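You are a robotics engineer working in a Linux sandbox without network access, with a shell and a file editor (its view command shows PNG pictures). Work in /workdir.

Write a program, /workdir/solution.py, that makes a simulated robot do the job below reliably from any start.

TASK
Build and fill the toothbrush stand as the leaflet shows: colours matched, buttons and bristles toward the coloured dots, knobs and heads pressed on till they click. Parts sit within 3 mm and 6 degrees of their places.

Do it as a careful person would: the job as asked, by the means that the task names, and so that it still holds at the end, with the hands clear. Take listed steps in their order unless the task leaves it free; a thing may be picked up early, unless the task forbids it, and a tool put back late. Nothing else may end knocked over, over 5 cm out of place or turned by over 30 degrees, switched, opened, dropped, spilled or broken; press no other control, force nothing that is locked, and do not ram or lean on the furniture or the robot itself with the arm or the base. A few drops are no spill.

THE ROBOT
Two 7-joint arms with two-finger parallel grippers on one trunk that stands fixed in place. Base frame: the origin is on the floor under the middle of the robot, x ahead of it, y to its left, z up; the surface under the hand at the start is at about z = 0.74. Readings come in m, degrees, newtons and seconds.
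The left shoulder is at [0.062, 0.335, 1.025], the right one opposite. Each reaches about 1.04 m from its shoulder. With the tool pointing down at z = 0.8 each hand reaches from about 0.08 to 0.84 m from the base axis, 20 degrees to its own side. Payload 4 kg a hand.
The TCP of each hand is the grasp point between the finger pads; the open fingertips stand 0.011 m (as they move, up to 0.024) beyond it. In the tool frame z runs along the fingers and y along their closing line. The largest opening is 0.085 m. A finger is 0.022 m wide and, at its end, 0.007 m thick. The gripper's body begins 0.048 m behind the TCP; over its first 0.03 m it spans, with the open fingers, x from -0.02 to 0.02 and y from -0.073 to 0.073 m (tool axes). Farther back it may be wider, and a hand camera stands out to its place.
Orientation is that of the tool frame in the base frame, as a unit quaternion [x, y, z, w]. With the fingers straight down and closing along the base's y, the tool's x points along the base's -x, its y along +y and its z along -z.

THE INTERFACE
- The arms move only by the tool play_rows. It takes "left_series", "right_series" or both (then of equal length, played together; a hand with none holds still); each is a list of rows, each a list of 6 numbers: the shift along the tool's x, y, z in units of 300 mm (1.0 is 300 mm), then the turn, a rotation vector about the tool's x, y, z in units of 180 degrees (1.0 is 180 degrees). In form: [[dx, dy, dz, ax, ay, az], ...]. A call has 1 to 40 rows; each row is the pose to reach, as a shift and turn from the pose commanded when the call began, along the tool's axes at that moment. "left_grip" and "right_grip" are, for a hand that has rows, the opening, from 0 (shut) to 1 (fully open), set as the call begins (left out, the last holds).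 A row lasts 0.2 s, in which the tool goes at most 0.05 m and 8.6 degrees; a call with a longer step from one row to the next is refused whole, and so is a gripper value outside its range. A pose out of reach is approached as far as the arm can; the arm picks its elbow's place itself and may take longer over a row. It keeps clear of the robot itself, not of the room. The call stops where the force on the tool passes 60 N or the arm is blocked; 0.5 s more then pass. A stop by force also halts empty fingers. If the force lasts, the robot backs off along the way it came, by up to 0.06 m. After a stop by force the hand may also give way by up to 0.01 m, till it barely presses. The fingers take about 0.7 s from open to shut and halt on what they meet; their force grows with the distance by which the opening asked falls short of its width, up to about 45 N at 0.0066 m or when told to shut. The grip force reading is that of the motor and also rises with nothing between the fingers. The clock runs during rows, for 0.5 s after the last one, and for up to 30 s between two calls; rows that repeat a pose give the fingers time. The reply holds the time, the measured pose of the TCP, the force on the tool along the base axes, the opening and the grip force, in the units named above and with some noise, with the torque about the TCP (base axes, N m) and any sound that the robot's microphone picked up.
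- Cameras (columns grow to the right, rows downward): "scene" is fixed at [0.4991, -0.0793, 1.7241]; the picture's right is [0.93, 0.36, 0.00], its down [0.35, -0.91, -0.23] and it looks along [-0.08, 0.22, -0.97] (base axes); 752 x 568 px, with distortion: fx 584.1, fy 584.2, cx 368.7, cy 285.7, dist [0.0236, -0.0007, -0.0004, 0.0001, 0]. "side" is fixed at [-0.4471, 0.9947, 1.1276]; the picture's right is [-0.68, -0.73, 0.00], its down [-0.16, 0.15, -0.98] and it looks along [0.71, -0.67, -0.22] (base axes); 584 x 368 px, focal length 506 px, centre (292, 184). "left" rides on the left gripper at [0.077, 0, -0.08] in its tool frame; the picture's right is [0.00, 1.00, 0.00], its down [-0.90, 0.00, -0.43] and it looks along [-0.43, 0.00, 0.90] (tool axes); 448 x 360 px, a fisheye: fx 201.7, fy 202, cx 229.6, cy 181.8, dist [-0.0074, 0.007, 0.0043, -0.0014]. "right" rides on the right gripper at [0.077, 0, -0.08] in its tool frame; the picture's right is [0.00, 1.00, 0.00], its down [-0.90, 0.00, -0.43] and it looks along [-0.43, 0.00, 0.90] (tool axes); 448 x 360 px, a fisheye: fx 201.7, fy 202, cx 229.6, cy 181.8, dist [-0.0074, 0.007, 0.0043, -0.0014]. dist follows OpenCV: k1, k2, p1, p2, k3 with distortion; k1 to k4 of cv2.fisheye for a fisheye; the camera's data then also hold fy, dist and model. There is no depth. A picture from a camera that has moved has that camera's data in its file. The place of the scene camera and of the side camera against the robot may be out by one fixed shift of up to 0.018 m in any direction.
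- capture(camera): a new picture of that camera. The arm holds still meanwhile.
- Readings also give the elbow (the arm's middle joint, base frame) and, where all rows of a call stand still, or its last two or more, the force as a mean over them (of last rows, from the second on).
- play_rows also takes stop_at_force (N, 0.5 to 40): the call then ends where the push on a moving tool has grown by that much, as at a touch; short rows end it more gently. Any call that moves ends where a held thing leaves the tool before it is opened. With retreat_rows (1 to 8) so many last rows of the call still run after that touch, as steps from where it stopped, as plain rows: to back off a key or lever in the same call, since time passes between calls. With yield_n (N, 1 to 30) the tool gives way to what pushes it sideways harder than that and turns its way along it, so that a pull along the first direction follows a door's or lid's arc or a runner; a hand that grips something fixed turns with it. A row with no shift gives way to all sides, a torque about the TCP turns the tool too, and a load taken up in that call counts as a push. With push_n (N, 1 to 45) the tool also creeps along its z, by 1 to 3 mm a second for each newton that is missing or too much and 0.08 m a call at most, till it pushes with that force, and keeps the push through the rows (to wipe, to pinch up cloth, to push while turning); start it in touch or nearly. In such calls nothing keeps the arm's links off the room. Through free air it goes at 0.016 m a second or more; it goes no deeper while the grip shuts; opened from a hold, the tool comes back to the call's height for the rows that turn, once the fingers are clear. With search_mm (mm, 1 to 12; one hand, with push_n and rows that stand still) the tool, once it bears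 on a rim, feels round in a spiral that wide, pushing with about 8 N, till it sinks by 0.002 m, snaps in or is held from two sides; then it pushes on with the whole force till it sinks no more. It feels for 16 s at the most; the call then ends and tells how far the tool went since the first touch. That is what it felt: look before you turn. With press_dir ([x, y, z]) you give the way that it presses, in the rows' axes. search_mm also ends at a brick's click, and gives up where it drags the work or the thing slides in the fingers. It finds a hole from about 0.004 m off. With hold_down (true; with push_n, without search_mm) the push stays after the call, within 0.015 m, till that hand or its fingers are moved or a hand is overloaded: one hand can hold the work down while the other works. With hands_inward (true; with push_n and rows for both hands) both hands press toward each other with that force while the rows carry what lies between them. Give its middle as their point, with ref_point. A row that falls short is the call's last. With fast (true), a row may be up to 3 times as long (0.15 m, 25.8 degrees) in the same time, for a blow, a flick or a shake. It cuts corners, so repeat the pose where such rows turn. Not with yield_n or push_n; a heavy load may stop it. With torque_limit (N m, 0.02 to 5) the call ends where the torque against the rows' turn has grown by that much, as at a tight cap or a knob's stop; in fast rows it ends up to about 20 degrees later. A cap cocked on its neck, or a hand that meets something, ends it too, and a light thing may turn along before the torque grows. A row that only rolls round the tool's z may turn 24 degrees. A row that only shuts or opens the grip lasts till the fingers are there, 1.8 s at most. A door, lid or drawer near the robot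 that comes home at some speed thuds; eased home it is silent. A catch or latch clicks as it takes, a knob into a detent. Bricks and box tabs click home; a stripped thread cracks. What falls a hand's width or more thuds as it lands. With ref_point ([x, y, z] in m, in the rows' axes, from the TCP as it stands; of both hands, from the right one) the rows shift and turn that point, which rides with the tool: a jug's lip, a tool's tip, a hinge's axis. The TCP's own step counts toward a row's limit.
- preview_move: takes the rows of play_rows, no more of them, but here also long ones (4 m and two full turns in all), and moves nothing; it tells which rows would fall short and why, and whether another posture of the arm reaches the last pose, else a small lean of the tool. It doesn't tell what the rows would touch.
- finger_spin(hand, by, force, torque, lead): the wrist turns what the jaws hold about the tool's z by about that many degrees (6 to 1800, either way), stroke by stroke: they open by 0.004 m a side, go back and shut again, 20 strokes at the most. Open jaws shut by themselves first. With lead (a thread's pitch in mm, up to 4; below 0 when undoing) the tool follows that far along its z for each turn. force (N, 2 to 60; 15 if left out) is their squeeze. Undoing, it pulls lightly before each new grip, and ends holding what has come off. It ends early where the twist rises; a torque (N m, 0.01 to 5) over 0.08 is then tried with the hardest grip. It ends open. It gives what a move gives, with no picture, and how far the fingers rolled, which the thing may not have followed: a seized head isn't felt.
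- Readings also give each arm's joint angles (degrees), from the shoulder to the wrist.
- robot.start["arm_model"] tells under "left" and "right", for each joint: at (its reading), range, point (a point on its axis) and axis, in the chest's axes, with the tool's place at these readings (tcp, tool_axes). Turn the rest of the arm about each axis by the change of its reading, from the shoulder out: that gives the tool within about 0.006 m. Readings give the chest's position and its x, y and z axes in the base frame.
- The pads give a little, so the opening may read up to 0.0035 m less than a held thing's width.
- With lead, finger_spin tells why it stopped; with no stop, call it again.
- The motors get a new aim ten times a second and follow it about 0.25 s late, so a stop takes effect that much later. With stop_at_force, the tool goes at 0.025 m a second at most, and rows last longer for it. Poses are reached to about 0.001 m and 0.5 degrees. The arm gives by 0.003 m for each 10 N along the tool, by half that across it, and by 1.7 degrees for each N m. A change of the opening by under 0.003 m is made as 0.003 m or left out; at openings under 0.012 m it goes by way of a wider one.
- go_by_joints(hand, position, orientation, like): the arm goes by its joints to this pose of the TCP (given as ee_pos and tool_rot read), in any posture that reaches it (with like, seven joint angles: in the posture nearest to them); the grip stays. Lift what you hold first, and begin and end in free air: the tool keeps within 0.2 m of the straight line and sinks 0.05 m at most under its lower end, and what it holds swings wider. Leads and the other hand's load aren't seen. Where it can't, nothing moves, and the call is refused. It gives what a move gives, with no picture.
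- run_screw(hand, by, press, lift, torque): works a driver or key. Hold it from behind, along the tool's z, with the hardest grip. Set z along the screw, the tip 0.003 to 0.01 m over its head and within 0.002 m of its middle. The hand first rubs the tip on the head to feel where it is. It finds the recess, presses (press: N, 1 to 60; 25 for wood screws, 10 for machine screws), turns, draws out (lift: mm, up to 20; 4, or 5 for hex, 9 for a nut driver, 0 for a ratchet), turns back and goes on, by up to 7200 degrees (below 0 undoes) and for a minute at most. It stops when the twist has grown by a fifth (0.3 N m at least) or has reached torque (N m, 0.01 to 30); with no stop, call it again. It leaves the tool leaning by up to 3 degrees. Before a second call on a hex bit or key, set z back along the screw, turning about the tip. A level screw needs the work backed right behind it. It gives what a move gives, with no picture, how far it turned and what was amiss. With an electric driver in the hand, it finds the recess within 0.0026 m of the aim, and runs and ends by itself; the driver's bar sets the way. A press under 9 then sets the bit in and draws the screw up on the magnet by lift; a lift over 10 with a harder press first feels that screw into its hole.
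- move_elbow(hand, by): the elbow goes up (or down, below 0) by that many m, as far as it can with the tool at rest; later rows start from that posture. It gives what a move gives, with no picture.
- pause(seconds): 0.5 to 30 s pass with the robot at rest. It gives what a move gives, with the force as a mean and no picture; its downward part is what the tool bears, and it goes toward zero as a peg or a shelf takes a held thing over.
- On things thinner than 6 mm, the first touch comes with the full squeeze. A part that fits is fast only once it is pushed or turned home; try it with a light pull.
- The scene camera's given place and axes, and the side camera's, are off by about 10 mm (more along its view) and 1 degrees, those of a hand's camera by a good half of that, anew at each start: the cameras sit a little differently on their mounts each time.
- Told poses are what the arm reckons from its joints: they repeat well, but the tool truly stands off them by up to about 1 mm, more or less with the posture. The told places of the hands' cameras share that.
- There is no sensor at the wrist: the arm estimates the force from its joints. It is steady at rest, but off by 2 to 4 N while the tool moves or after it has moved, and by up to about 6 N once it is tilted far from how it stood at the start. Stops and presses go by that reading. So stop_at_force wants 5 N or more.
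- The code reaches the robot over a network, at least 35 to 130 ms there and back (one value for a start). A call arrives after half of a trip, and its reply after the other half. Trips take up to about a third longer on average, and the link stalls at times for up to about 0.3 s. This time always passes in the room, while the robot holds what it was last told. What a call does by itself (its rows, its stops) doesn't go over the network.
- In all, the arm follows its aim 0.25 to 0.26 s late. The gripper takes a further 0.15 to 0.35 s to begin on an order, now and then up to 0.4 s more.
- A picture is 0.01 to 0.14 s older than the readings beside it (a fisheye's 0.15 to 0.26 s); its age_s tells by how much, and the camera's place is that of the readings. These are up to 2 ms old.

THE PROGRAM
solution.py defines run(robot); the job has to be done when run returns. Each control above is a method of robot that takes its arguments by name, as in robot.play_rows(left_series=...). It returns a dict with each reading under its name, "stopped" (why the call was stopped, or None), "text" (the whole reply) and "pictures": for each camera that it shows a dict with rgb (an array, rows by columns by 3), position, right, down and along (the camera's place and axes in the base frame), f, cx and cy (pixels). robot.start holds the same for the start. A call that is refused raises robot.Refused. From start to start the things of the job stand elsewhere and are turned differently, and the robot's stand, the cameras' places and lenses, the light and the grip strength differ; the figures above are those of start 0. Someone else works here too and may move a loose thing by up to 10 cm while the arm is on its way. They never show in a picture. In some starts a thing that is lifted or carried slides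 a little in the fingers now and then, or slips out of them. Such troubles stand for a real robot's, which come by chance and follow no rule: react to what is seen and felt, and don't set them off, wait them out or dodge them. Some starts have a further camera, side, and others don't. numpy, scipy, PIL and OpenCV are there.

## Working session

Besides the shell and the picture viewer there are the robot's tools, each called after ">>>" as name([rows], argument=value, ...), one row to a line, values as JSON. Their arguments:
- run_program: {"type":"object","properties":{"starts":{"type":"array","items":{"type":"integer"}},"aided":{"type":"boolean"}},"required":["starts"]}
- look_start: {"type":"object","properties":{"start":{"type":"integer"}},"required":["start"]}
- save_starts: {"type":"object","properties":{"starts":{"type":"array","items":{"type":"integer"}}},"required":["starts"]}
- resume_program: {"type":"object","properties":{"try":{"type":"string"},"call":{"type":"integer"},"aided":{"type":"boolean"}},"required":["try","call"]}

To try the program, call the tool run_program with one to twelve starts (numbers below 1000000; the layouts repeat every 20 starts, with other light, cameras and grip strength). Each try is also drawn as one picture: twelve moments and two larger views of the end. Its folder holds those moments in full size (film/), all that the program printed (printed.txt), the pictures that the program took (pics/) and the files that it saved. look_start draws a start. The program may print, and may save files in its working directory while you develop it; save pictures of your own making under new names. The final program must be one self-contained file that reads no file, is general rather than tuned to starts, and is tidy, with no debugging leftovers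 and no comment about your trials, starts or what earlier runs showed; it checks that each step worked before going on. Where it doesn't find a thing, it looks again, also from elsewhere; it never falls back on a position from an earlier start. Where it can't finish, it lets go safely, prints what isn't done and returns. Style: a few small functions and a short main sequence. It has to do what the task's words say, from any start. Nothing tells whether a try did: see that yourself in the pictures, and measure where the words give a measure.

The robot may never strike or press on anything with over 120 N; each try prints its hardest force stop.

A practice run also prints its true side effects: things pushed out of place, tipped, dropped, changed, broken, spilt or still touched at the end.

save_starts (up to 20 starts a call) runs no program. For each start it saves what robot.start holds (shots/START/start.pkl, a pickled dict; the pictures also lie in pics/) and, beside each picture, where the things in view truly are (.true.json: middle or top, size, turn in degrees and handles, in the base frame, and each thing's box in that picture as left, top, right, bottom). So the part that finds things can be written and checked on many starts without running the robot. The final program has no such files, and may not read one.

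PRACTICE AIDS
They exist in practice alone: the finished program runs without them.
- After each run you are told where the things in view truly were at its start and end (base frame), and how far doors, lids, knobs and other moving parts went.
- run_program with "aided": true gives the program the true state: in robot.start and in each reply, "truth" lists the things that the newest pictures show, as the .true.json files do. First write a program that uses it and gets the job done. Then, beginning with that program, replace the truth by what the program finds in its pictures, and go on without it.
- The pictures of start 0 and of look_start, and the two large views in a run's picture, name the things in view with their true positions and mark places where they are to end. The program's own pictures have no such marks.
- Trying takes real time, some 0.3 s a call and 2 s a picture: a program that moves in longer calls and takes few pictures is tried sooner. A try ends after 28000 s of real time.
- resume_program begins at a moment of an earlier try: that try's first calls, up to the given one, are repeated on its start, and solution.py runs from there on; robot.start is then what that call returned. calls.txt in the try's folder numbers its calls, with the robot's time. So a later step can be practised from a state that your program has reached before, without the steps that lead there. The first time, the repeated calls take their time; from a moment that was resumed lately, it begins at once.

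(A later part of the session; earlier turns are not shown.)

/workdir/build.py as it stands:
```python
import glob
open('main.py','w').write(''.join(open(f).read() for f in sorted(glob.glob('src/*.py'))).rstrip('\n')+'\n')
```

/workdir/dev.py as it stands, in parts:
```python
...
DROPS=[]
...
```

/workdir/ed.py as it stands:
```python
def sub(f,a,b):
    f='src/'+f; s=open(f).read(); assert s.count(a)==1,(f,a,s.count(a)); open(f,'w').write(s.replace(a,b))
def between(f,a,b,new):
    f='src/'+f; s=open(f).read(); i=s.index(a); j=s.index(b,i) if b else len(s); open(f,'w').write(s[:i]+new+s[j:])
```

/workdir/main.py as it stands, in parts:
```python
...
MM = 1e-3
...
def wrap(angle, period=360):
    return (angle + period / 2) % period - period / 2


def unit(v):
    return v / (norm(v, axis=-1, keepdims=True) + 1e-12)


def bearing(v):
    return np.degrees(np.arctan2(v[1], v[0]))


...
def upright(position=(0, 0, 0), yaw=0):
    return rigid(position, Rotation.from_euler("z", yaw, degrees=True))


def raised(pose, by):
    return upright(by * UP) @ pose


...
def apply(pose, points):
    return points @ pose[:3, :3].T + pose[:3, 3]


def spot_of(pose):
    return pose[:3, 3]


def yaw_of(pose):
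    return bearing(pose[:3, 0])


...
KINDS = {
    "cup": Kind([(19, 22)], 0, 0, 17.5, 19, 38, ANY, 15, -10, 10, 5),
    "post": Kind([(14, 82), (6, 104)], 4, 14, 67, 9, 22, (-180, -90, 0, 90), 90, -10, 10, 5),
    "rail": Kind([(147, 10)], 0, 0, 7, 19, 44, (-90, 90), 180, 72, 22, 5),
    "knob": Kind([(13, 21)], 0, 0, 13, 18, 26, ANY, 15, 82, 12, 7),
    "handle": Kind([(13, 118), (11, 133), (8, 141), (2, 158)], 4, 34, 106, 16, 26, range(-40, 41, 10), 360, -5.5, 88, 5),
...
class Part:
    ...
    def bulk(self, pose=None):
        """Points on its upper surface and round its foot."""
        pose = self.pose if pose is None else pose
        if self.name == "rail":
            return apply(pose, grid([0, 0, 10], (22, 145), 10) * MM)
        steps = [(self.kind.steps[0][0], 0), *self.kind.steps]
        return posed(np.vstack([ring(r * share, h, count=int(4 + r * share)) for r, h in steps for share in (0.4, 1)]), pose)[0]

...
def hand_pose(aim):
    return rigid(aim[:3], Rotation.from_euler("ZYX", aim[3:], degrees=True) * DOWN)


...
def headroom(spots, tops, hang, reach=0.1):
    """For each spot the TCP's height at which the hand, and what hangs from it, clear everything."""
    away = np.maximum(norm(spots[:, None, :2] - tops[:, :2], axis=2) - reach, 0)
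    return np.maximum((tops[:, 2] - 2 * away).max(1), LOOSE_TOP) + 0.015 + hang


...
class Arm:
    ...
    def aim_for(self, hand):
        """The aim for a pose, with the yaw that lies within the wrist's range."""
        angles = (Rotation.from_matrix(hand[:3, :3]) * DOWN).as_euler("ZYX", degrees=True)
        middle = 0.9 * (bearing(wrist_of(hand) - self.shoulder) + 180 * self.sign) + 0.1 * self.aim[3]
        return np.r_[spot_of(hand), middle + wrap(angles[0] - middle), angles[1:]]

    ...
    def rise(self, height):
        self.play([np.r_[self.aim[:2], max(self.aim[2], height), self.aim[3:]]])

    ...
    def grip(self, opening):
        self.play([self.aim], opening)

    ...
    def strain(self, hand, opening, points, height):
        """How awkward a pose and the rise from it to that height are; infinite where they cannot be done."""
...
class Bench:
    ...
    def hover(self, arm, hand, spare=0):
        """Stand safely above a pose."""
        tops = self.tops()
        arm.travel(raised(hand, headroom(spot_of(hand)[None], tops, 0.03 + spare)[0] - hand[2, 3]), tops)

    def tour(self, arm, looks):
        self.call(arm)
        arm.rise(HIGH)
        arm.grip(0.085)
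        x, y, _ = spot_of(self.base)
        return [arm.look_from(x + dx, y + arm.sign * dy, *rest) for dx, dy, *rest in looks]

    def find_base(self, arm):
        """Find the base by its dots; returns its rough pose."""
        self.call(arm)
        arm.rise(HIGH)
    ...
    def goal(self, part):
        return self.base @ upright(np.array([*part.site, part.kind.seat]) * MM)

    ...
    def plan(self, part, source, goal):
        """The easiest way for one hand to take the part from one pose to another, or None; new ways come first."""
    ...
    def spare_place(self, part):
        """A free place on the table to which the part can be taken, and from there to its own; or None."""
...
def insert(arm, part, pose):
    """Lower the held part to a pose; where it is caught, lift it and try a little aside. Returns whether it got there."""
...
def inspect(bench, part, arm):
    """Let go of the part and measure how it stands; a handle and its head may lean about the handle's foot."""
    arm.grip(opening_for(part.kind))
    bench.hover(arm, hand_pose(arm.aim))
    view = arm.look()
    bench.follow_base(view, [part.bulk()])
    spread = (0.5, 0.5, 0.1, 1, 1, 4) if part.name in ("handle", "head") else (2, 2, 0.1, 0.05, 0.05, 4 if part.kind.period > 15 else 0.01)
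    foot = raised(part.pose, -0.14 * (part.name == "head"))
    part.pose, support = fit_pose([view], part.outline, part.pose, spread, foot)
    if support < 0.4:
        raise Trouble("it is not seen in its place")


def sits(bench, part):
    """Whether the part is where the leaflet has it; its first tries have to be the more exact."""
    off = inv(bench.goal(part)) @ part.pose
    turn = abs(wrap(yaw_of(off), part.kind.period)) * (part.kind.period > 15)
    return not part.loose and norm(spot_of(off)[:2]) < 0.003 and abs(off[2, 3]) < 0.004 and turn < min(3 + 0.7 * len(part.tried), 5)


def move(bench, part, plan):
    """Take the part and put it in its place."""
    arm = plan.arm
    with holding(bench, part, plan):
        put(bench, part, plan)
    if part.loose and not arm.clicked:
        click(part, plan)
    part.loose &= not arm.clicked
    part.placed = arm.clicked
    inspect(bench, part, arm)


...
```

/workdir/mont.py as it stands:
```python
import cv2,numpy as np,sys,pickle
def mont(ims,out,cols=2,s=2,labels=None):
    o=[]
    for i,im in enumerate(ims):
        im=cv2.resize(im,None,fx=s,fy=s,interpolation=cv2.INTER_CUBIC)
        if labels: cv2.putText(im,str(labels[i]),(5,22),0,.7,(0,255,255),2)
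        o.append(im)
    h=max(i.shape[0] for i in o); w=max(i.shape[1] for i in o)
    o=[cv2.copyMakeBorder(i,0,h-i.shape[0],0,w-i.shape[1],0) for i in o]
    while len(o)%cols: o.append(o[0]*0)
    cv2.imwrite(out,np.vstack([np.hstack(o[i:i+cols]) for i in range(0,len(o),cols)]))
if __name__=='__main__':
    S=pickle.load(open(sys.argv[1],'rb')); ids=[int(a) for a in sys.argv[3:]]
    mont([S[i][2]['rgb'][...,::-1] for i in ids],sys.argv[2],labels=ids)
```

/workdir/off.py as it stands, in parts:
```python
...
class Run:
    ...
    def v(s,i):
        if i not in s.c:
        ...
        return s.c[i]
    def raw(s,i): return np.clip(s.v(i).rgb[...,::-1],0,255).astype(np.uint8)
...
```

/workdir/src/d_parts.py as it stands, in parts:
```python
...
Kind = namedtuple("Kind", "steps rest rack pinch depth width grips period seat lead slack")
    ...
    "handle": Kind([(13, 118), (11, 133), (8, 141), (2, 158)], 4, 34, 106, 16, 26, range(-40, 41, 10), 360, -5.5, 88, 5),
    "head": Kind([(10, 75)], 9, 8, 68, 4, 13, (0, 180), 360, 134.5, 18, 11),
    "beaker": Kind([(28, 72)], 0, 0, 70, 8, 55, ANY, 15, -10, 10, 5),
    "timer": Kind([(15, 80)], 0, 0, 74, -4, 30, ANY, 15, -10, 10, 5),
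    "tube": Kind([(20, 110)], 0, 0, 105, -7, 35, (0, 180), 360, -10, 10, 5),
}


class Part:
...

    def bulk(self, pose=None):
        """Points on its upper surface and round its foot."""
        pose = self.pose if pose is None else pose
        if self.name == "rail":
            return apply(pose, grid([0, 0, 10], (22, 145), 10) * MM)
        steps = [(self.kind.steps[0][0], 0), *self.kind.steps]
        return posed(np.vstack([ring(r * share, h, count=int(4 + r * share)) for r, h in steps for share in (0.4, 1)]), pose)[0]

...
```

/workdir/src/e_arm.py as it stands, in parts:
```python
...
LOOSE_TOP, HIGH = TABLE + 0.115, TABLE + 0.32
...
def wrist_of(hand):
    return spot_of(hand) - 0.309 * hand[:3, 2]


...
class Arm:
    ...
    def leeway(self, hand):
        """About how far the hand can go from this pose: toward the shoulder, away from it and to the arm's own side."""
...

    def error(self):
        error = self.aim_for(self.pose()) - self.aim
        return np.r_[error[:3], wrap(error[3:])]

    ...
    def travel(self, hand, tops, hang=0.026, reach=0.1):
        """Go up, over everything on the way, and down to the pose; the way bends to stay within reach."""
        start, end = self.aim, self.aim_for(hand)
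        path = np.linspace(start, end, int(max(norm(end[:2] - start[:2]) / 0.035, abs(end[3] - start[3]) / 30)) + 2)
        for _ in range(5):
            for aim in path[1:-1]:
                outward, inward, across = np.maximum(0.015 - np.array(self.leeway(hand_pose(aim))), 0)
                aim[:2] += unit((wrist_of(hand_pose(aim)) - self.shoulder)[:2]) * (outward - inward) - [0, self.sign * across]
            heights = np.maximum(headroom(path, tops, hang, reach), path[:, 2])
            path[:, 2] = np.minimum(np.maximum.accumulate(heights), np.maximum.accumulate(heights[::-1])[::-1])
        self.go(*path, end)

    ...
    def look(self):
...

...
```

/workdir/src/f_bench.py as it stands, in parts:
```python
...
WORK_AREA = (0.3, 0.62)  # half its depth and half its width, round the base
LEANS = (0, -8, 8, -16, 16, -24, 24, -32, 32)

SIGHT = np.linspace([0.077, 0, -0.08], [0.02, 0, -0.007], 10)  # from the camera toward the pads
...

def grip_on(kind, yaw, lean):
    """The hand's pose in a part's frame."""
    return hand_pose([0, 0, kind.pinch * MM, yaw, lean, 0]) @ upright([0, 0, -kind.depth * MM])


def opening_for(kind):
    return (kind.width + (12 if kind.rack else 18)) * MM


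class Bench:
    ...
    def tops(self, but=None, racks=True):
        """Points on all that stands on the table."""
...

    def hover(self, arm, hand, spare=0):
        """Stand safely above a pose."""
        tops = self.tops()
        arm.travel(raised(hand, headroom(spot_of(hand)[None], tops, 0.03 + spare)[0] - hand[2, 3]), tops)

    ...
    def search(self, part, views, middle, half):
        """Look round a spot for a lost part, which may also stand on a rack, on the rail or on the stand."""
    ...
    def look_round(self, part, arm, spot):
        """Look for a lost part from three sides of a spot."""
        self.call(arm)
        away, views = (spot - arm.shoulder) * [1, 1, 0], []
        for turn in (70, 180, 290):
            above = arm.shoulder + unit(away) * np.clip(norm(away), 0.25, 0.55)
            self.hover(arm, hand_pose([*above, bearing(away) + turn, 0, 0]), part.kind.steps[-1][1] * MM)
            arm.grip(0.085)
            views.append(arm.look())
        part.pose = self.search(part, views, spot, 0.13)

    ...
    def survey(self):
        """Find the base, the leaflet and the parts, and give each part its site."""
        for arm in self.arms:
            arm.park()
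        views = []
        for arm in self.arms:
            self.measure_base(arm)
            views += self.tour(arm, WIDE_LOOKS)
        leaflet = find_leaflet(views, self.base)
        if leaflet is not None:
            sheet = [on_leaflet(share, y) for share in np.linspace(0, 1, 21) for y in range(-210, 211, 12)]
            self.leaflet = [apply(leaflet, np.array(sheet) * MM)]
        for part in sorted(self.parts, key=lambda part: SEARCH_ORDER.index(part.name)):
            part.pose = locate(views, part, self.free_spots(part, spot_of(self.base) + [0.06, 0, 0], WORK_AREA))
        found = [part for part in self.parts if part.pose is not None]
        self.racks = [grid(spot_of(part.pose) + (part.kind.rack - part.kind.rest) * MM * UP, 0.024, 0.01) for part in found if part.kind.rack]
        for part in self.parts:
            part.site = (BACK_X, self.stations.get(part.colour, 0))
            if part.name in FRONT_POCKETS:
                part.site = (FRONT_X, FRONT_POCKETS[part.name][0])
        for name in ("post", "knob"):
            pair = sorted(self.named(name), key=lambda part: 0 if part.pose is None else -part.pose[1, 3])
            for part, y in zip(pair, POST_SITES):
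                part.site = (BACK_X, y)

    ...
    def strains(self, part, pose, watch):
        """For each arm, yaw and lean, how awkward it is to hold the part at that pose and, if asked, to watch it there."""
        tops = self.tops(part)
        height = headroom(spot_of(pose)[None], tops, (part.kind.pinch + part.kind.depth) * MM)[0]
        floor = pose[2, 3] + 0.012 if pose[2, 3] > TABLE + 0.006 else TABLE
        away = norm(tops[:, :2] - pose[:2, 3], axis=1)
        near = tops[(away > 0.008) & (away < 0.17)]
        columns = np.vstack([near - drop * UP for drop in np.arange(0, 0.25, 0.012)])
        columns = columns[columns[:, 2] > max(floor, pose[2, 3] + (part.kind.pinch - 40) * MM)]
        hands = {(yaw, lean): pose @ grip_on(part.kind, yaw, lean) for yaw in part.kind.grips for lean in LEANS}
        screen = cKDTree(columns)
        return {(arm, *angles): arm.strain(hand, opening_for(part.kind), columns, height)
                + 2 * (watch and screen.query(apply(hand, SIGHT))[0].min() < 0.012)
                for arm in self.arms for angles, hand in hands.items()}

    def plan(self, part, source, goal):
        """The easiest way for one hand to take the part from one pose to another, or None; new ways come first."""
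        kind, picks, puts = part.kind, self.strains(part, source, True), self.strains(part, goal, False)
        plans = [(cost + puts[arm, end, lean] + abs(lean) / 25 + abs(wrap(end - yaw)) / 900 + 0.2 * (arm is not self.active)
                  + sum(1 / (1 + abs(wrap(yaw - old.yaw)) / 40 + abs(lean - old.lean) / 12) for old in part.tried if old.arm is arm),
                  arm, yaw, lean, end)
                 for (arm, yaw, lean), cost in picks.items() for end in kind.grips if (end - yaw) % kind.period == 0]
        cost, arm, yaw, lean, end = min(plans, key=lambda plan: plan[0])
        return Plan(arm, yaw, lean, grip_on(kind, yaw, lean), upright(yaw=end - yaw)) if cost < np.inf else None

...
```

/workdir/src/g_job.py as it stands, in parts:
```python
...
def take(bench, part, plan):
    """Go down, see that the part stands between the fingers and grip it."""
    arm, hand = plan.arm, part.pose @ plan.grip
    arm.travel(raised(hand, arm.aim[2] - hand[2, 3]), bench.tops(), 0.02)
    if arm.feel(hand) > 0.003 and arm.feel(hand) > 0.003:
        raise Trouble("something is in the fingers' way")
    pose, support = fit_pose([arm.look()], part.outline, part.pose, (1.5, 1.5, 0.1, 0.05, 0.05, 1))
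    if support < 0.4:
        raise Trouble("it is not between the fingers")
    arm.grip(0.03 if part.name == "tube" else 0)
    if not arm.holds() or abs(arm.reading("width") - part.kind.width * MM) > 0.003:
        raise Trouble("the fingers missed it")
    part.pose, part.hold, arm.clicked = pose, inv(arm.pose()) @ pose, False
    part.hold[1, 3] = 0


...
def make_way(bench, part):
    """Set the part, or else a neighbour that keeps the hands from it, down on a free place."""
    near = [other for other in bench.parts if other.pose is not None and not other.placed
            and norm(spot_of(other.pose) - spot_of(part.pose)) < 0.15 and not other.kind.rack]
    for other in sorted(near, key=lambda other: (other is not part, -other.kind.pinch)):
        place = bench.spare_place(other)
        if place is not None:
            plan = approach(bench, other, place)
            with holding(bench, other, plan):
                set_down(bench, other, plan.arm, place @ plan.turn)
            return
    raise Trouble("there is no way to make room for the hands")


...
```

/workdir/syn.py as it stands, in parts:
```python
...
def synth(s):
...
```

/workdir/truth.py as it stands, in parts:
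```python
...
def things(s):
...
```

View /workdir/v/a.png

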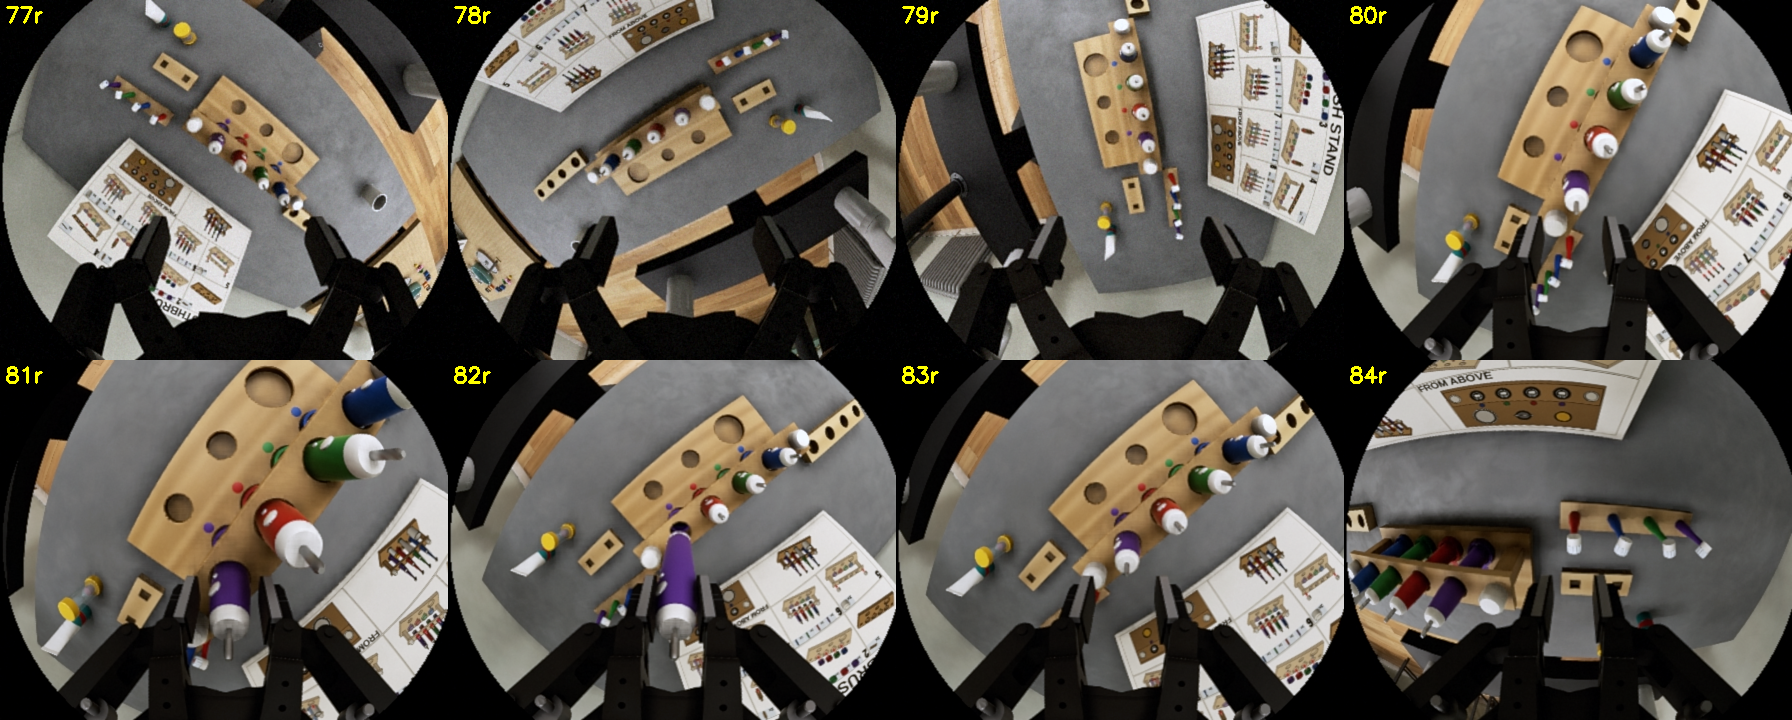

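```bash
cd /workdir; cat t45.py | head -30; python - <<'E'
from off import *
r=Run('026_start27'); print([t for t in r.v(83).truth if 'purple toothbrush handle' in t['name']])
E
sed -n 150,241p src/b_view.py
```

```text
from off import *
import glob
for f in sorted(glob.glob('runs/02[1235]_*/dev.pkl')):
    n=f.split('/')[1]; r=Run(n); out=[]
    for e in r.ev:
        if 'tube' in e[0] and e[5] in('inhand','take','inspect'):
            v=r.v(e[1][0]); t=[t for t in v.truth or [] if 'paste' in t['name']]
            if not t: continue
            p=Part('tube'); ty=t[0]['yaw']+90
            a,s=fit_pose([v],p.outline,e[3],(1,1,.1,.05,.05,5),reaches=(6,3,2,1.5))
            out.append('%s %.0f>%.0f(%.2f)'%(e[5][:4],wrap(yaw_of(e[3])-ty,180),wrap(yaw_of(a)-ty,180),s))
    if out: print(n,'; '.join(out))
[{'name': 'purple toothbrush handle', 'centre': [0.554, 0.022, 0.831], 'size': [0.026, 0.026, 0.159], 'yaw': -83.0, 'tilt': 0, 'foot_top_z': [0.752, 0.911]}]
    """The half of a ring toward the eye or, with a radius below zero, away from it."""
    return ring(radius, height, facing=bearing(eye), span=140, count=count)


def badge(x, height, radius, facing=0, span=360, count=10):
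    """A ring that stands upright across the x axis."""
    return ring(radius, x, (0, height), facing, span, count)[:, [2, 0, 1, 5, 3, 4]]


def line(start, end, count=8):
    start, end = np.array(start, float), np.array(end, float)
    share = np.linspace(0.12, 0.88, count)[:, None]
    return np.hstack([start + share * (end - start), np.tile(unit(end - start), (count, 1))])


def rectangle(half_x, half_y, height, count=6):
    corners = [(x * half_x, y * half_y, height) for x, y in ((1, 1), (-1, 1), (-1, -1), (1, -1))]
    return np.vstack([line(corners[k - 1], corners[k], count) for k in range(4)])


def flanks(eye, *profile):
    """The two sides of a round shaft with this profile of (radius, height) pairs, as seen from eye."""
    rows = []
    for low, high in zip(profile, profile[1:]):
        spread = np.degrees(np.arccos(min(1, low[0] / np.hypot(*eye[:2]))))
        for side in (upright(yaw=bearing(eye) + a) for a in (-spread, spread)):
            rows.append(line(*(apply(side, np.array([r, 0, h])) for r, h in (low, high)), 4))
    return np.vstack(rows)


def posed(outline, pose):
    return apply(pose, outline[:, :3] * MM), outline[:, 3:] @ pose[:3, :3].T


def find_edges(view, points, tangents, reach):
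    """For each point the nearest strong edge across the tangent: its pixel, normal, weight and visibility."""
    pixels = view.project(points)
    normals = unit(view.project(points + 1e-4 * tangents) - pixels) @ [[0, 1], [-1, 0]]
    steps = np.arange(-reach - 1, reach + 1.01, 0.25)
    profile = sample(view.rgb, pixels[:, None] + steps[:, None] * normals[:, None], cv2.INTER_CUBIC)
    slope = norm(profile[:, 6:] - profile[:, :-6], axis=2) / (profile.mean((1, 2))[:, None] + 40)
    before, here, after = slope[:, :-2], slope[:, 1:-1], slope[:, 2:]
    steps = steps[4:-4]
    merit = here * (here >= before) * (here >= after) * np.exp(-0.5 * (steps / reach) ** 2)
    best = np.arange(len(points)), merit.argmax(1)
    shift = steps[best[1]] + 0.125 * (before[best] - after[best]) / (before[best] - 2 * here[best] + after[best] - 1e-9)
    weights = np.clip(merit[best] / 0.15 - 0.3, 0, 1)
    return pixels + np.clip(shift, -reach, reach)[:, None] * normals, normals, weights, view.shows(pixels)


def fit_edges(views, model, guess, spread, reaches=(3, 2, 1.5)):
    """Move a model onto the pictures' edges. model(view, x) gives points and tangents.

    spread tells how far each parameter may be from its guess. Returns the parameters and the
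    share of the visible outline that then lies on an edge.
    """
    guess, spread = np.array(guess, float), np.array(spread, float)
    x = guess

    def misses(x):
        return np.concatenate([((v.project(model(v, x)[0]) - pixels) * normals).sum(1)
                               for v, (pixels, normals, _, _) in zip(views, found)])

    def residuals(x, scale):
        robust = scale * np.arctan(misses(x) * weights * shown / scale)
        return np.r_[robust, 0.4 * (x - guess) / spread]

    for reach in reaches:
        found = [find_edges(v, *model(v, x), reach) for v in views]
        weights, shown = (np.concatenate([f[k] for f in found]) for k in (2, 3))
        x = least_squares(residuals, x, x_scale=spread, max_nfev=8, args=(0.35 * reach,)).x
    return x, ((abs(misses(x)) < 0.9) * weights * shown).sum() / max(shown.sum(), 0.4 * len(shown))


def fit_pose(views, outline, guess, spread, pivot=None, reaches=(3, 2, 1.5)):
    """Fit the pose of outline(eye); spread is in mm and degrees, in the axes of the pivot."""
    pivot = guess if pivot is None else pivot
    lines = {view: outline(apply(inv(guess), view.eye) / MM) for view in views}
    x, support = fit_edges(views, lambda view, x: posed(lines[view], nudged(guess, x, pivot)), np.zeros(6),
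                           np.multiply(spread, [MM, MM, MM, 1, 1, 1]), reaches)
    return nudged(guess, x, pivot), support


def agreement(view, outline, poses):
    """How well an outline lies on a picture's edges at each of these poses."""
    points, tangents = (rows @ poses[:, :3, :3].transpose(0, 2, 1) for rows in (outline[:, :3] * MM, outline[:, 3:]))
    pixels = view.project(points + poses[:, None, :3, 3])
    normals = unit(view.project(points + poses[:, None, :3, 3] + 1e-4 * tangents) - pixels) @ [[0, 1], [-1, 0]]
    inner, outer = (sample(view.rgb, pixels + side * normals) for side in (-0.8, 0.8))
    return (np.tanh(6 * norm(inner - outer, axis=2) / ((inner + outer).mean(2) + 80)) * view.shows(pixels)).mean(1)
```

```bash
cd /workdir; cat > t50.py <<'E'
from off import *
import glob
rows=[]
for f in sorted(glob.glob('runs/02[1-6]_*/dev.pkl')):
    n=f.split('/')[1]; r=Run(n)
    for e in r.ev:
        if 'handle' in e[0] and e[5] in('inhand','take','inspect'):
            col=e[0].split()[0]
            v=r.v(e[1][0]); t=[t for t in v.truth or [] if t['name']==col+' toothbrush handle']
            if not t: continue
            ty=t[0]['yaw']+90
            ang=wrap(bearing(v.eye-spot_of(e[3]))-180-ty)
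            rows.append((n,e[1][0],e[5],col,ang,wrap(yaw_of(e[3])-ty),ty,e[4]))
pickle.dump(rows,open('h.pkl','wb'))
for k in('take','inhand','inspect'):
    a=np.array([x[4:7] for x in rows if x[2]==k])
    print(k)
    for lo in range(-60,60,15):
        m=(a[:,0]>=lo)&(a[:,0]<lo+15)
        if m.any(): print('  ',lo,m.sum(),'err mean %.1f sd %.1f max %.1f'%(a[m,1].mean(),a[m,1].std(),abs(a[m,1]).max()),'true mean %.1f sd %.1f max %.1f'%(a[m,2].mean(),a[m,2].std(),abs(a[m,2]).max()))
E
python t50.py
```

```text
take
   -60 1 err mean -8.9 sd 0.0 max 8.9 true mean -5.0 sd 0.0 max 5.0
   -45 6 err mean -0.9 sd 0.5 max 1.7 true mean -19.8 sd 11.6 max 25.0
   -30 23 err mean -0.6 sd 0.4 max 1.5 true mean -25.0 sd 0.0 max 25.0
   15 5 err mean 0.3 sd 0.3 max 0.8 true mean 14.8 sd 18.6 max 30.0
   30 60 err mean 0.5 sd 0.7 max 2.2 true mean 11.7 sd 15.3 max 30.0
   45 2 err mean 1.9 sd 0.7 max 2.6 true mean 2.0 sd 10.0 max 12.0
inhand
   -60 1 err mean -7.1 sd 0.0 max 7.1 true mean 10.0 sd 0.0 max 10.0
   -45 5 err mean -1.3 sd 1.0 max 2.7 true mean 0.8 sd 0.4 max 1.0
   -30 18 err mean -0.0 sd 0.6 max 1.2 true mean -0.1 sd 1.1 max 4.0
   15 5 err mean 0.5 sd 0.7 max 1.3 true mean -0.2 sd 0.4 max 1.0
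   30 59 err mean 0.2 sd 1.0 max 4.6 true mean -0.4 sd 1.0 max 3.0
   45 1 err mean 1.9 sd 0.0 max 1.9 true mean -3.0 sd 0.0 max 3.0
inspect
   -60 1 err mean -6.8 sd 0.0 max 6.8 true mean 7.0 sd 0.0 max 7.0
   -45 5 err mean -2.1 sd 1.1 max 4.2 true mean 1.0 sd 1.1 max 2.0
   -30 17 err mean -1.2 sd 0.7 max 2.4 true mean -0.1 sd 1.2 max 4.0
   -15 1 err mean 0.2 sd 0.0 max 0.2 true mean -1.0 sd 0.0 max 1.0
   15 5 err mean -0.3 sd 0.4 max 0.8 true mean -1.0 sd 0.6 max 2.0
   30 59 err mean 0.7 sd 1.7 max 4.6 true mean -0.2 sd 1.0 max 4.0
   45 1 err mean 2.9 sd 0.0 max 2.9 true mean -2.0 sd 0.0 max 2.0
```

```bash
cd /workdir; ./lg 026_start24 490 512 | grep 'view\|search\|plan'; python - <<'E'
from off import *
r=Run('026_start24'); n=len(r.d['views']); mont([r.raw(i) for i in range(n-3,n)],'v/a.png',cols=3,s=1)
print([(p[0],p[1],(p[2][:3,3]*1e3).round()) for p in r.d['parts'] if p[2] is not None and p[0] in('head','knob','handle','timer','tube')])
E
```

```text
 490 825 view 95 right
 498 838 view 96 right
 502 845 view 97 right
 506 851 view 98 right
 506 851 search green head [ 484.6 -169.6 740.1][ 5.4 0. -0. ]
 507 852 plan green head None
 508 853 plan green head None
 509 854 plan green head None
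 510 855 plan green head None
[('knob', None, array([ 455., -128.,  840.])), ('knob', None, array([455., 127., 840.])), ('handle', 'red', array([455., -27., 753.])), ('handle', 'green', array([455.,  25., 753.])), ('handle', 'blue', array([455.,  78., 753.])), ('handle', 'purple', array([456., -79., 753.])), ('head', 'red', array([455., -27., 893.])), ('head', 'green', array([ 485., -170.,  740.])), ('head', 'blue', array([ 505., -251.,  749.])), ('head', 'purple', array([ 505., -348.,  749.])), ('timer', None, array([ 261., -308.,  740.])), ('tube', None, array([ 394., -357.,  740.]))]
```

View /workdir/v/a.png

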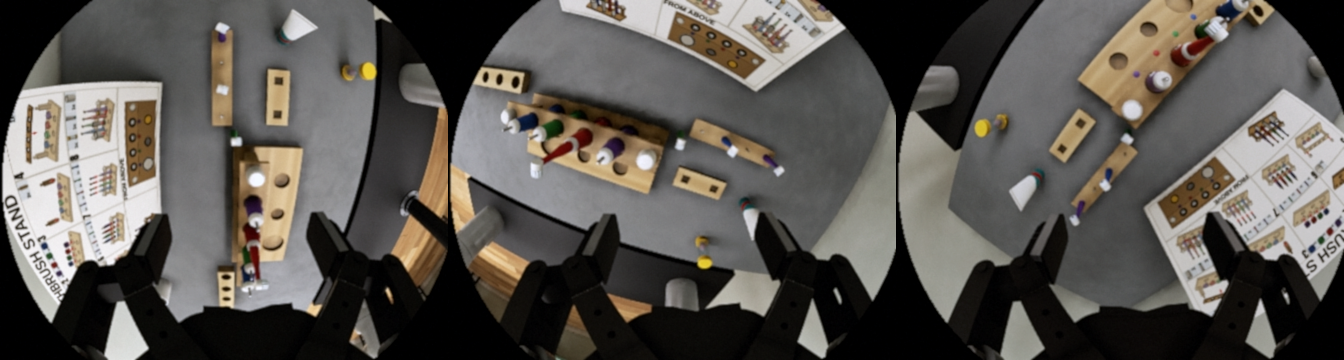

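```bash
cd /workdir; cat syn.py; cat src/c_base.py | tail -30
```

```text
from t20 import *
import copy,os
def base0():
    if not os.path.exists('syn.pkl'):
        s,b=bench_for('019_start3'); b.survey()
        pickle.dump((b.base,b.leaflet,b.racks,[(p.pose,p.site) for p in b.parts]),open('syn.pkl','wb'))
    return pickle.load(open('syn.pkl','rb'))
def synth(s):
    B,L,K,P=base0(); r=R(); r.start=pickle.load(open(f'shots/{s}/start.pkl','rb')); b=Bench(r)
    d=np.r_[truebase(s)-truebase(3),0]; b.base=upright(d)@B; b.leaflet=[x+d for x in L]; b.racks=[x+d for x in K]; T=things(s); used=[]
    for p,(pose,site) in zip(b.parts,P):
        p.pose=upright(d)@pose; p.site=site
        if p.kind.rack: continue
        nm={'tube':'toothpaste'}.get(p.name,p.name); tr=[x for x in T if x['name'].endswith(nm) and (p.colour is None or x['name'].startswith(p.colour)) and x not in used]
        x=max(tr,key=lambda x:x['centre'][1]); used.append(x); p.pose=upright([*x['centre'][:2],TABLE],x['yaw']+90 if p.kind.period>15 else 0)
    for a in b.arms: a.aim=a.home
    return b
def show(b,p,pl):
    a=pl.arm.aim_for(p.pose@pl.grip); e=pl.arm.aim_for(b.goal(p)@pl.turn@pl.grip)
    return '%s%s %s%.0f>%.0f/%.0f'%(str(p)[0],p.name[:3],pl.arm.side[0],a[3],e[3],a[4])
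if __name__=='__main__':
    rng=np.random.default_rng(0); N=int(sys.argv[1])
    for s in map(int,sys.argv[2:]):
        b=synth(s); out=[]
        for p in b.parts:
            home=p.pose; bad=[]
            for k in range(N*(not p.kind.rack)*(p.name in('rail','beaker','timer','tube'))):
                while 1:
                    a=rng.uniform(0,6.3); p.pose=upright(rng.uniform(.05,.1)*np.array([np.cos(a),np.sin(a),0]))@home
                    if cKDTree(b.tops(p)[:,:2]).query(p.bulk()[:,:2])[0].min()>.012: break
                if not b.plan(p,p.pose,b.goal(p)): bad.append('(%.0f,%.0f)'%tuple(p.pose[:2,3]*1e3)+('ok' if b.spare_place(p) is not None else ''))
            p.pose=home
            if bad: out.append(f'{p} moved NOPLAN '+''.join(bad))
            try:
                pl=b.plan(p,p.pose,b.goal(p))
                if pl is None: out.append(str(b.spare_place(p) is not None)); raise Trouble
                b.active=pl.arm
                if abs(pl.lean)>8: out.append(show(b,p,pl))
                p.pose=b.goal(p)@pl.turn
            except Trouble: out.append(f'{p} NOPLAN'); p.pose=b.goal(p)
        print(s,'base',b.base[:2,3]*1e3,', '.join(out),flush=True)

    seen = [(view, view.project(dots)) for view in views for dots in dot_rows(view, spot_of(base), (0.07, 0.12), 0.001)[:1]]
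    if len(seen) < 4:
        return None
    guess = np.r_[np.zeros(6), spot_of(base), yaw_of(base)]
    spread = np.array([0.005] * 3 + [0.6] * 3 + [0.01, 0.01, 0.005, 2])
    x = least_squares(lambda x: np.r_[misses(x), (x - guess) / spread], guess, loss="soft_l1", x_scale=spread).x
    x, support = fit_edges([view for view, _ in seen], lambda view, x: model(view, x, BASE_MARKS), x, spread)
    for view in views:
        view.remount(x[:6])
    return (x[:6], upright(x[6:9], x[9])) if support > 0.5 else None


def on_leaflet(share, y):
    """The point of the leaning leaflet at that share of its height, in mm from the middle of its foot."""
    return 159 * share, y, 6 + 256 * share


def find_leaflet(views, base):
    """The pose of the leaflet's foot, or None where none stands behind the base."""
    probes = [("white", on_leaflet(0.05, y), (-16, y, 0)) for y in np.linspace(-190, 190, 6)]
    probes += [("white", on_leaflet(share, 198 * side), on_leaflet(share, 226 * side))
               for share in (0.1, 0.3, 0.5, 0.7) for side in (-1, 1)]
    spots = grid([*spot_of(base)[:2] + [0.27, 0], TABLE], (0.15, 0.35), 0.01)
    pose, score = best_poses(views, probes, spots, range(-40, 41, 4))[0]
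    edges = np.vstack([line(on_leaflet(0, -210), on_leaflet(0, 210), 16)]
                      + [line(on_leaflet(0, y), on_leaflet(0.7, y)) for y in (-210, 210)])
    return fit_pose(views, lambda eye: edges, pose, (8, 8, 1, 1, 2, 3), reaches=(6, 3))[0] if score > 0.3 else None
```

```bash
cd /workdir; cat > t51.py <<'E'
from syn import *
rng=np.random.default_rng(0)
import collections
tot=collections.Counter(); ok=collections.Counter(); sp=collections.Counter(); bad=collections.defaultdict(list)
for s in map(int,sys.argv[1:]):
    b=synth(s)
    for p in b.parts:
        home=p.pose; g=b.goal(p)
        if p.name!='rail':
          for k in range(6):
            u=rng.uniform(.1,.95); xy=(1-u)*home[:2,3]+u*g[:2,3]+rng.normal(0,.008,2)
            loc=apply(inv(b.base),np.r_[xy,b.base[2,3]])/MM
            z=b.base[2,3] if abs(loc[0])<62 and abs(loc[1])<145 else TABLE
            others=np.vstack([q.bulk() for q in b.parts if q is not p]+b.racks+([apply(b.base,BASE_TOP)] if z==TABLE else []))
            if cKDTree(others[:,:2]).query(xy)[0]<p.kind.steps[0][0]*MM*.8: continue
            p.pose=upright([*xy,z],yaw_of(home)+rng.uniform(-1,1)*(20 if p.kind.period>15 else 0))
            tot[p.name]+=1
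            if b.plan(p,p.pose,g): ok[p.name]+=1
            elif b.spare_place(p) is not None: sp[p.name]+=1
            else: bad[p.name].append('(%.0f,%.0f,%.0f)'%(loc[0],loc[1],z*1e3))
        p.pose=g
for n in tot: print(n,tot[n],ok[n],sp[n],' '.join(bad[n][:14]))
E
time python t51.py 0 3 4 7 9 11
```

```text
cup 117 116 0 (225,234,740)
post 22 21 0 (10,-125,760)
knob 39 32 0 (-30,-173,740) (-1,-220,740) (-18,-258,740) (-8,-213,740) (-41,-158,740) (26,-170,740) (37,-162,740)
handle 27 25 0 (50,163,740) (44,163,740)
head 35 19 1 (53,-157,740) (56,-166,740) (54,-161,740) (74,-151,740) (75,-152,740) (57,-159,740) (82,-159,740) (73,-164,740) (73,-212,740) (39,-170,740) (73,-134,740) (66,-156,740) (55,-170,740) (79,-206,740)
beaker 20 20 0 
timer 22 22 0 
tube 21 17 1 (-17,-19,760) (-8,-11,760) (-26,-45,760)
real	1m6.299s
user	1m0.275s
sys	0m6.189s
```

```bash
cd /workdir; cp -r src src_ctx7_start; cat > e1.py <<'E'
from ed import *
sub('d_parts.py','''"head": Kind([(10, 75)], 9, 8, 68, 4, 13, (0, 180), 360, 134.5, 18, 11),''','''"head": Kind([(10, 75)], 9, 8, 68, 4, 13.5, (0, 180), 360, 134.5, 18, 11),''')
sub('d_parts.py','''"tube": Kind([(20, 110)], 0, 0, 105, -7, 35, (0, 180), 360, -10, 10, 5),
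}
''','''"tube": Kind([(20, 110)], 0, 0, 105, -7, 35, (0, 180), 360, -10, 10, 5),
}
TIGHT_GRIPS = {"handle": (-150, -120, -90, -65, 65, 90, 120, 150, 180), "head": (-90, 90)}  # for lack of room
''')
sub('d_parts.py','''    def bulk(self, pose=None):''','''    def grip(self, yaw=0, lean=0):
        """The hand's pose in its frame; a head is thicker on the side of its bristles."""
        middle = np.array([-3.5 * (self.name == "head" and yaw % 180 != 0), 0, self.kind.pinch]) * MM
        return hand_pose([*middle, yaw, lean, 0]) @ upright([0, 0, -self.kind.depth * MM])

    def bulk(self, pose=None):''')
between('f_bench.py','def grip_on(','def opening_for','')
sub('f_bench.py','LEANS = (0, -8, 8, -16, 16, -24, 24, -32, 32)','LEANS = range(-40, 41, 8)')
sub('f_bench.py','''        hands = {(yaw, lean): pose @ grip_on(part.kind, yaw, lean) for yaw in part.kind.grips for lean in LEANS}
        screen = cKDTree(columns)
        return {(arm, *angles): arm.strain(hand, opening_for(part.kind), columns, height)
                + 2 * (watch and screen.query(apply(hand, SIGHT))[0].min() < 0.012)
                for arm in self.arms for angles, hand in hands.items()}
''','''        hands = {(yaw, lean): pose @ part.grip(yaw, lean) for yaw in (*part.kind.grips, *TIGHT_GRIPS.get(part.name, ())) for lean in LEANS}
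        screen = cKDTree(columns)
        return {(arm, yaw, lean): arm.strain(hand, opening_for(part.kind), columns, height) + 3 * (yaw not in part.kind.grips)
                + 2 * (watch and screen.query(apply(hand, SIGHT))[0].min() < 0.012)
                for arm in self.arms for (yaw, lean), hand in hands.items()}
''')
sub('f_bench.py','for end in kind.grips if (end - yaw) % kind.period == 0]','for end in {end for _, end, _ in puts}\n                 if (end - yaw) % part.kind.period == 0]')
sub('f_bench.py','kind, picks, puts = part.kind, self.strains','picks, puts = self.strains')
sub('f_bench.py','grip_on(kind, yaw, lean)','part.grip(yaw, lean)')
sub('g_job.py','    part.hold[1, 3] = 0\n','    part.hold[1, 3] = inv(plan.grip)[1, 3]\n')
sub('g_job.py','and not other.kind.rack]','and (other is part or not other.kind.rack)]')
E
python e1.py && python build.py && time python t51.py 0 3 4 7 9 11
```

```text
cup 117 116 0 (225,234,740)
post 22 21 0 (10,-125,760)
knob 39 32 0 (-30,-173,740) (-1,-220,740) (-18,-258,740) (-8,-213,740) (-41,-158,740) (26,-170,740) (37,-162,740)
handle 27 27 0 
head 35 25 1 (53,-157,740) (54,-161,740) (74,-151,740) (75,-152,740) (57,-159,740) (39,-170,740) (73,-134,740) (66,-156,740) (59,-158,740)
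beaker 20 20 0 
timer 22 22 0 
tube 21 17 1 (-17,-19,760) (-8,-11,760) (-26,-45,760)
real	1m21.828s
user	1m14.587s
sys	0m7.404s
```

```bash
cd /workdir; cat > e2.py <<'E'
from ed import *
sub('e_arm.py','''    def error(self):''','''    def within_reach(self, aim):
        """The aim, shifted and turned as far as it takes for the arm to get there with ease."""
        aim = np.array(aim, float)
        for _ in range(3):
            away = (wrist_of(hand_pose(aim)) - self.shoulder)[:2]
            outward, inward, across = np.maximum(0.015 - np.array(self.leeway(hand_pose(aim))), 0)
            aim[:2] += unit(away) * (outward - inward) - [0, self.sign * across]
        return aim

    def error(self):''')
sub('e_arm.py','''            for aim in path[1:-1]:
                outward, inward, across = np.maximum(0.015 - np.array(self.leeway(hand_pose(aim))), 0)
                aim[:2] += unit((wrist_of(hand_pose(aim)) - self.shoulder)[:2]) * (outward - inward) - [0, self.sign * across]
''','''            path = np.array([path[0], *map(self.within_reach, path[1:-1]), path[-1]])
''')
sub('e_arm.py','''The aim, shifted and turned as far as it takes for the arm to get there with ease.''','''The aim, shifted as far as it takes for the arm to get there with ease.''')
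between('f_bench.py','''        away, views = (spot - arm.shoulder)''','''        part.pose = self.search(part, views, spot, 0.13)''','''        views = []
        for yaw in bearing(spot - arm.shoulder) + np.array([70, 180, 290]):
            x, y, _ = apply(upright(spot, yaw), np.array([-0.11, 0, 0]))
            arm.travel(hand_pose(arm.within_reach([x, y, HIGH, yaw, 0, 0])), self.tops(), part.kind.steps[-1][1] * MM / 2)
            arm.grip(0.085)
            views.append(arm.look())
''')
sub('f_bench.py','''    def hover(self, arm, hand, spare=0):''','''    def hover(self, arm, hand):''')
sub('f_bench.py','0.03 + spare)','0.03)')
E
python e2.py; sed -n '/def look_round/,/def seek/p' src/f_bench.py; cat ed.py
```

```text
    def look_round(self, part, arm, spot):
        """Look for a lost part from three sides of a spot."""
        self.call(arm)
        views = []
        for yaw in bearing(spot - arm.shoulder) + np.array([70, 180, 290]):
            x, y, _ = apply(upright(spot, yaw), np.array([-0.11, 0, 0]))
            arm.travel(hand_pose(arm.within_reach([x, y, HIGH, yaw, 0, 0])), self.tops(), part.kind.steps[-1][1] * MM / 2)
            arm.grip(0.085)
            views.append(arm.look())
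        part.pose = self.search(part, views, spot, 0.13)

    def seek(self, part):
def sub(f,a,b):
    f='src/'+f; s=open(f).read(); assert s.count(a)==1,(f,a,s.count(a)); open(f,'w').write(s.replace(a,b))
def between(f,a,b,new):
    f='src/'+f; s=open(f).read(); i=s.index(a); j=s.index(b,i) if b else len(s); open(f,'w').write(s[:i]+new+s[j:])
```

```bash
cd /workdir; cat > e3.py <<'E'
from ed import *
sub('e_arm.py','''The aim, shifted as far as it takes for the arm to get there with ease.''','''The aim, shifted and turned as far as it takes for the arm to get there with ease.''')
sub('e_arm.py','''            aim[:2] += unit(away) * (outward - inward) - [0, self.sign * across]
''','''            aim[:2] += unit(away) * (outward - inward) - [0, self.sign * across]
            aim[3] = np.clip(aim[3], *(bearing(away) + 180 * self.sign + np.array([-165, 165])))
''')
sub('f_bench.py','''        tops = self.tops()
        arm.travel(raised(hand, headroom(spot_of(hand)[None], tops, 0.03)[0] - hand[2, 3]), tops)
''','''        tops, aim = self.tops(), arm.aim_for(hand)
        aim[2] = headroom(aim[None], tops, 0.03)[0]
        arm.travel(hand_pose(arm.within_reach(aim)), tops)
''')
between('f_bench.py','''        views = []
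        for yaw in bearing(spot''','''        part.pose = self.search(part, views, spot, 0.13)''','''        arm.rise(HIGH)
        arm.grip(0.085)
        views = []
        for yaw in bearing(spot - arm.shoulder) + arm.sign * np.array([70, 180, 290]):
            x, y, _ = apply(upright(spot, yaw), np.array([-0.11, 0, 0]))
            arm.travel(hand_pose(arm.within_reach([x, y, HIGH, yaw, 0, 0])), self.tops())
            views.append(arm.look())
''')
sub('g_job.py','''    """Let go of the part and measure how it stands; a handle and its head may lean about the handle's foot."""
    arm.grip(opening_for(part.kind))
    bench.hover(arm, hand_pose(arm.aim))
''','''    """Let go of the part and measure how it stands, a handle from the front; it and its head may lean about its foot."""
    arm.grip(opening_for(part.kind))
    bench.hover(arm, part.pose @ upright([-0.03, 0, 0]) @ part.grip() if part.name == "handle" else hand_pose(arm.aim))
''')
sub('g_job.py','''    part.placed = arm.clicked
    inspect(bench, part, arm)
''','''    part.placed = arm.clicked
''')
sub('g_job.py','''                move(bench, part, plan)
            part.placed |= sits(bench, part)
''','''                move(bench, part, plan)
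            inspect(bench, part, plan.arm)
            part.placed |= sits(bench, part)
''')
E
python e3.py; python build.py; sed -n '/^def install/,/^def run/p' main.py
```

```text
def install(bench, part):
    """Bring a part to its place, starting afresh where a step fails."""
    for _ in range(5):
        try:
            try:
                plan = approach(bench, part, bench.goal(part))
            except Blocked:
                make_way(bench, part)
                continue
            if not sits(bench, part):
                move(bench, part, plan)
            inspect(bench, part, plan.arm)
            part.placed |= sits(bench, part)
        except Trouble as trouble:
            print(f"{part}: {trouble}")
            let_go(bench.active, part)
        if part.placed:
            return
    raise Trouble(f"the {part} does not get to its place")


def run(robot):
```

```bash
cd /workdir; cat >> dev.py <<'E'
def tight():
    """practice only: prefer the grips for tight places"""
    for n in M.TIGHT_GRIPS:
        a=M.KINDS[n].grips; M.KINDS[n]=M.KINDS[n]._replace(grips=M.TIGHT_GRIPS[n]); M.TIGHT_GRIPS[n]=tuple(a)
E
cat > solution.py <<'E'
import sys; sys.path.insert(0,'/workdir')
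import dev
dev.DROPS[:]=[.2,'post','knob','handle','head']
dev.tight()
run=dev.run
E
python build.py
```

```text
(no output)
```

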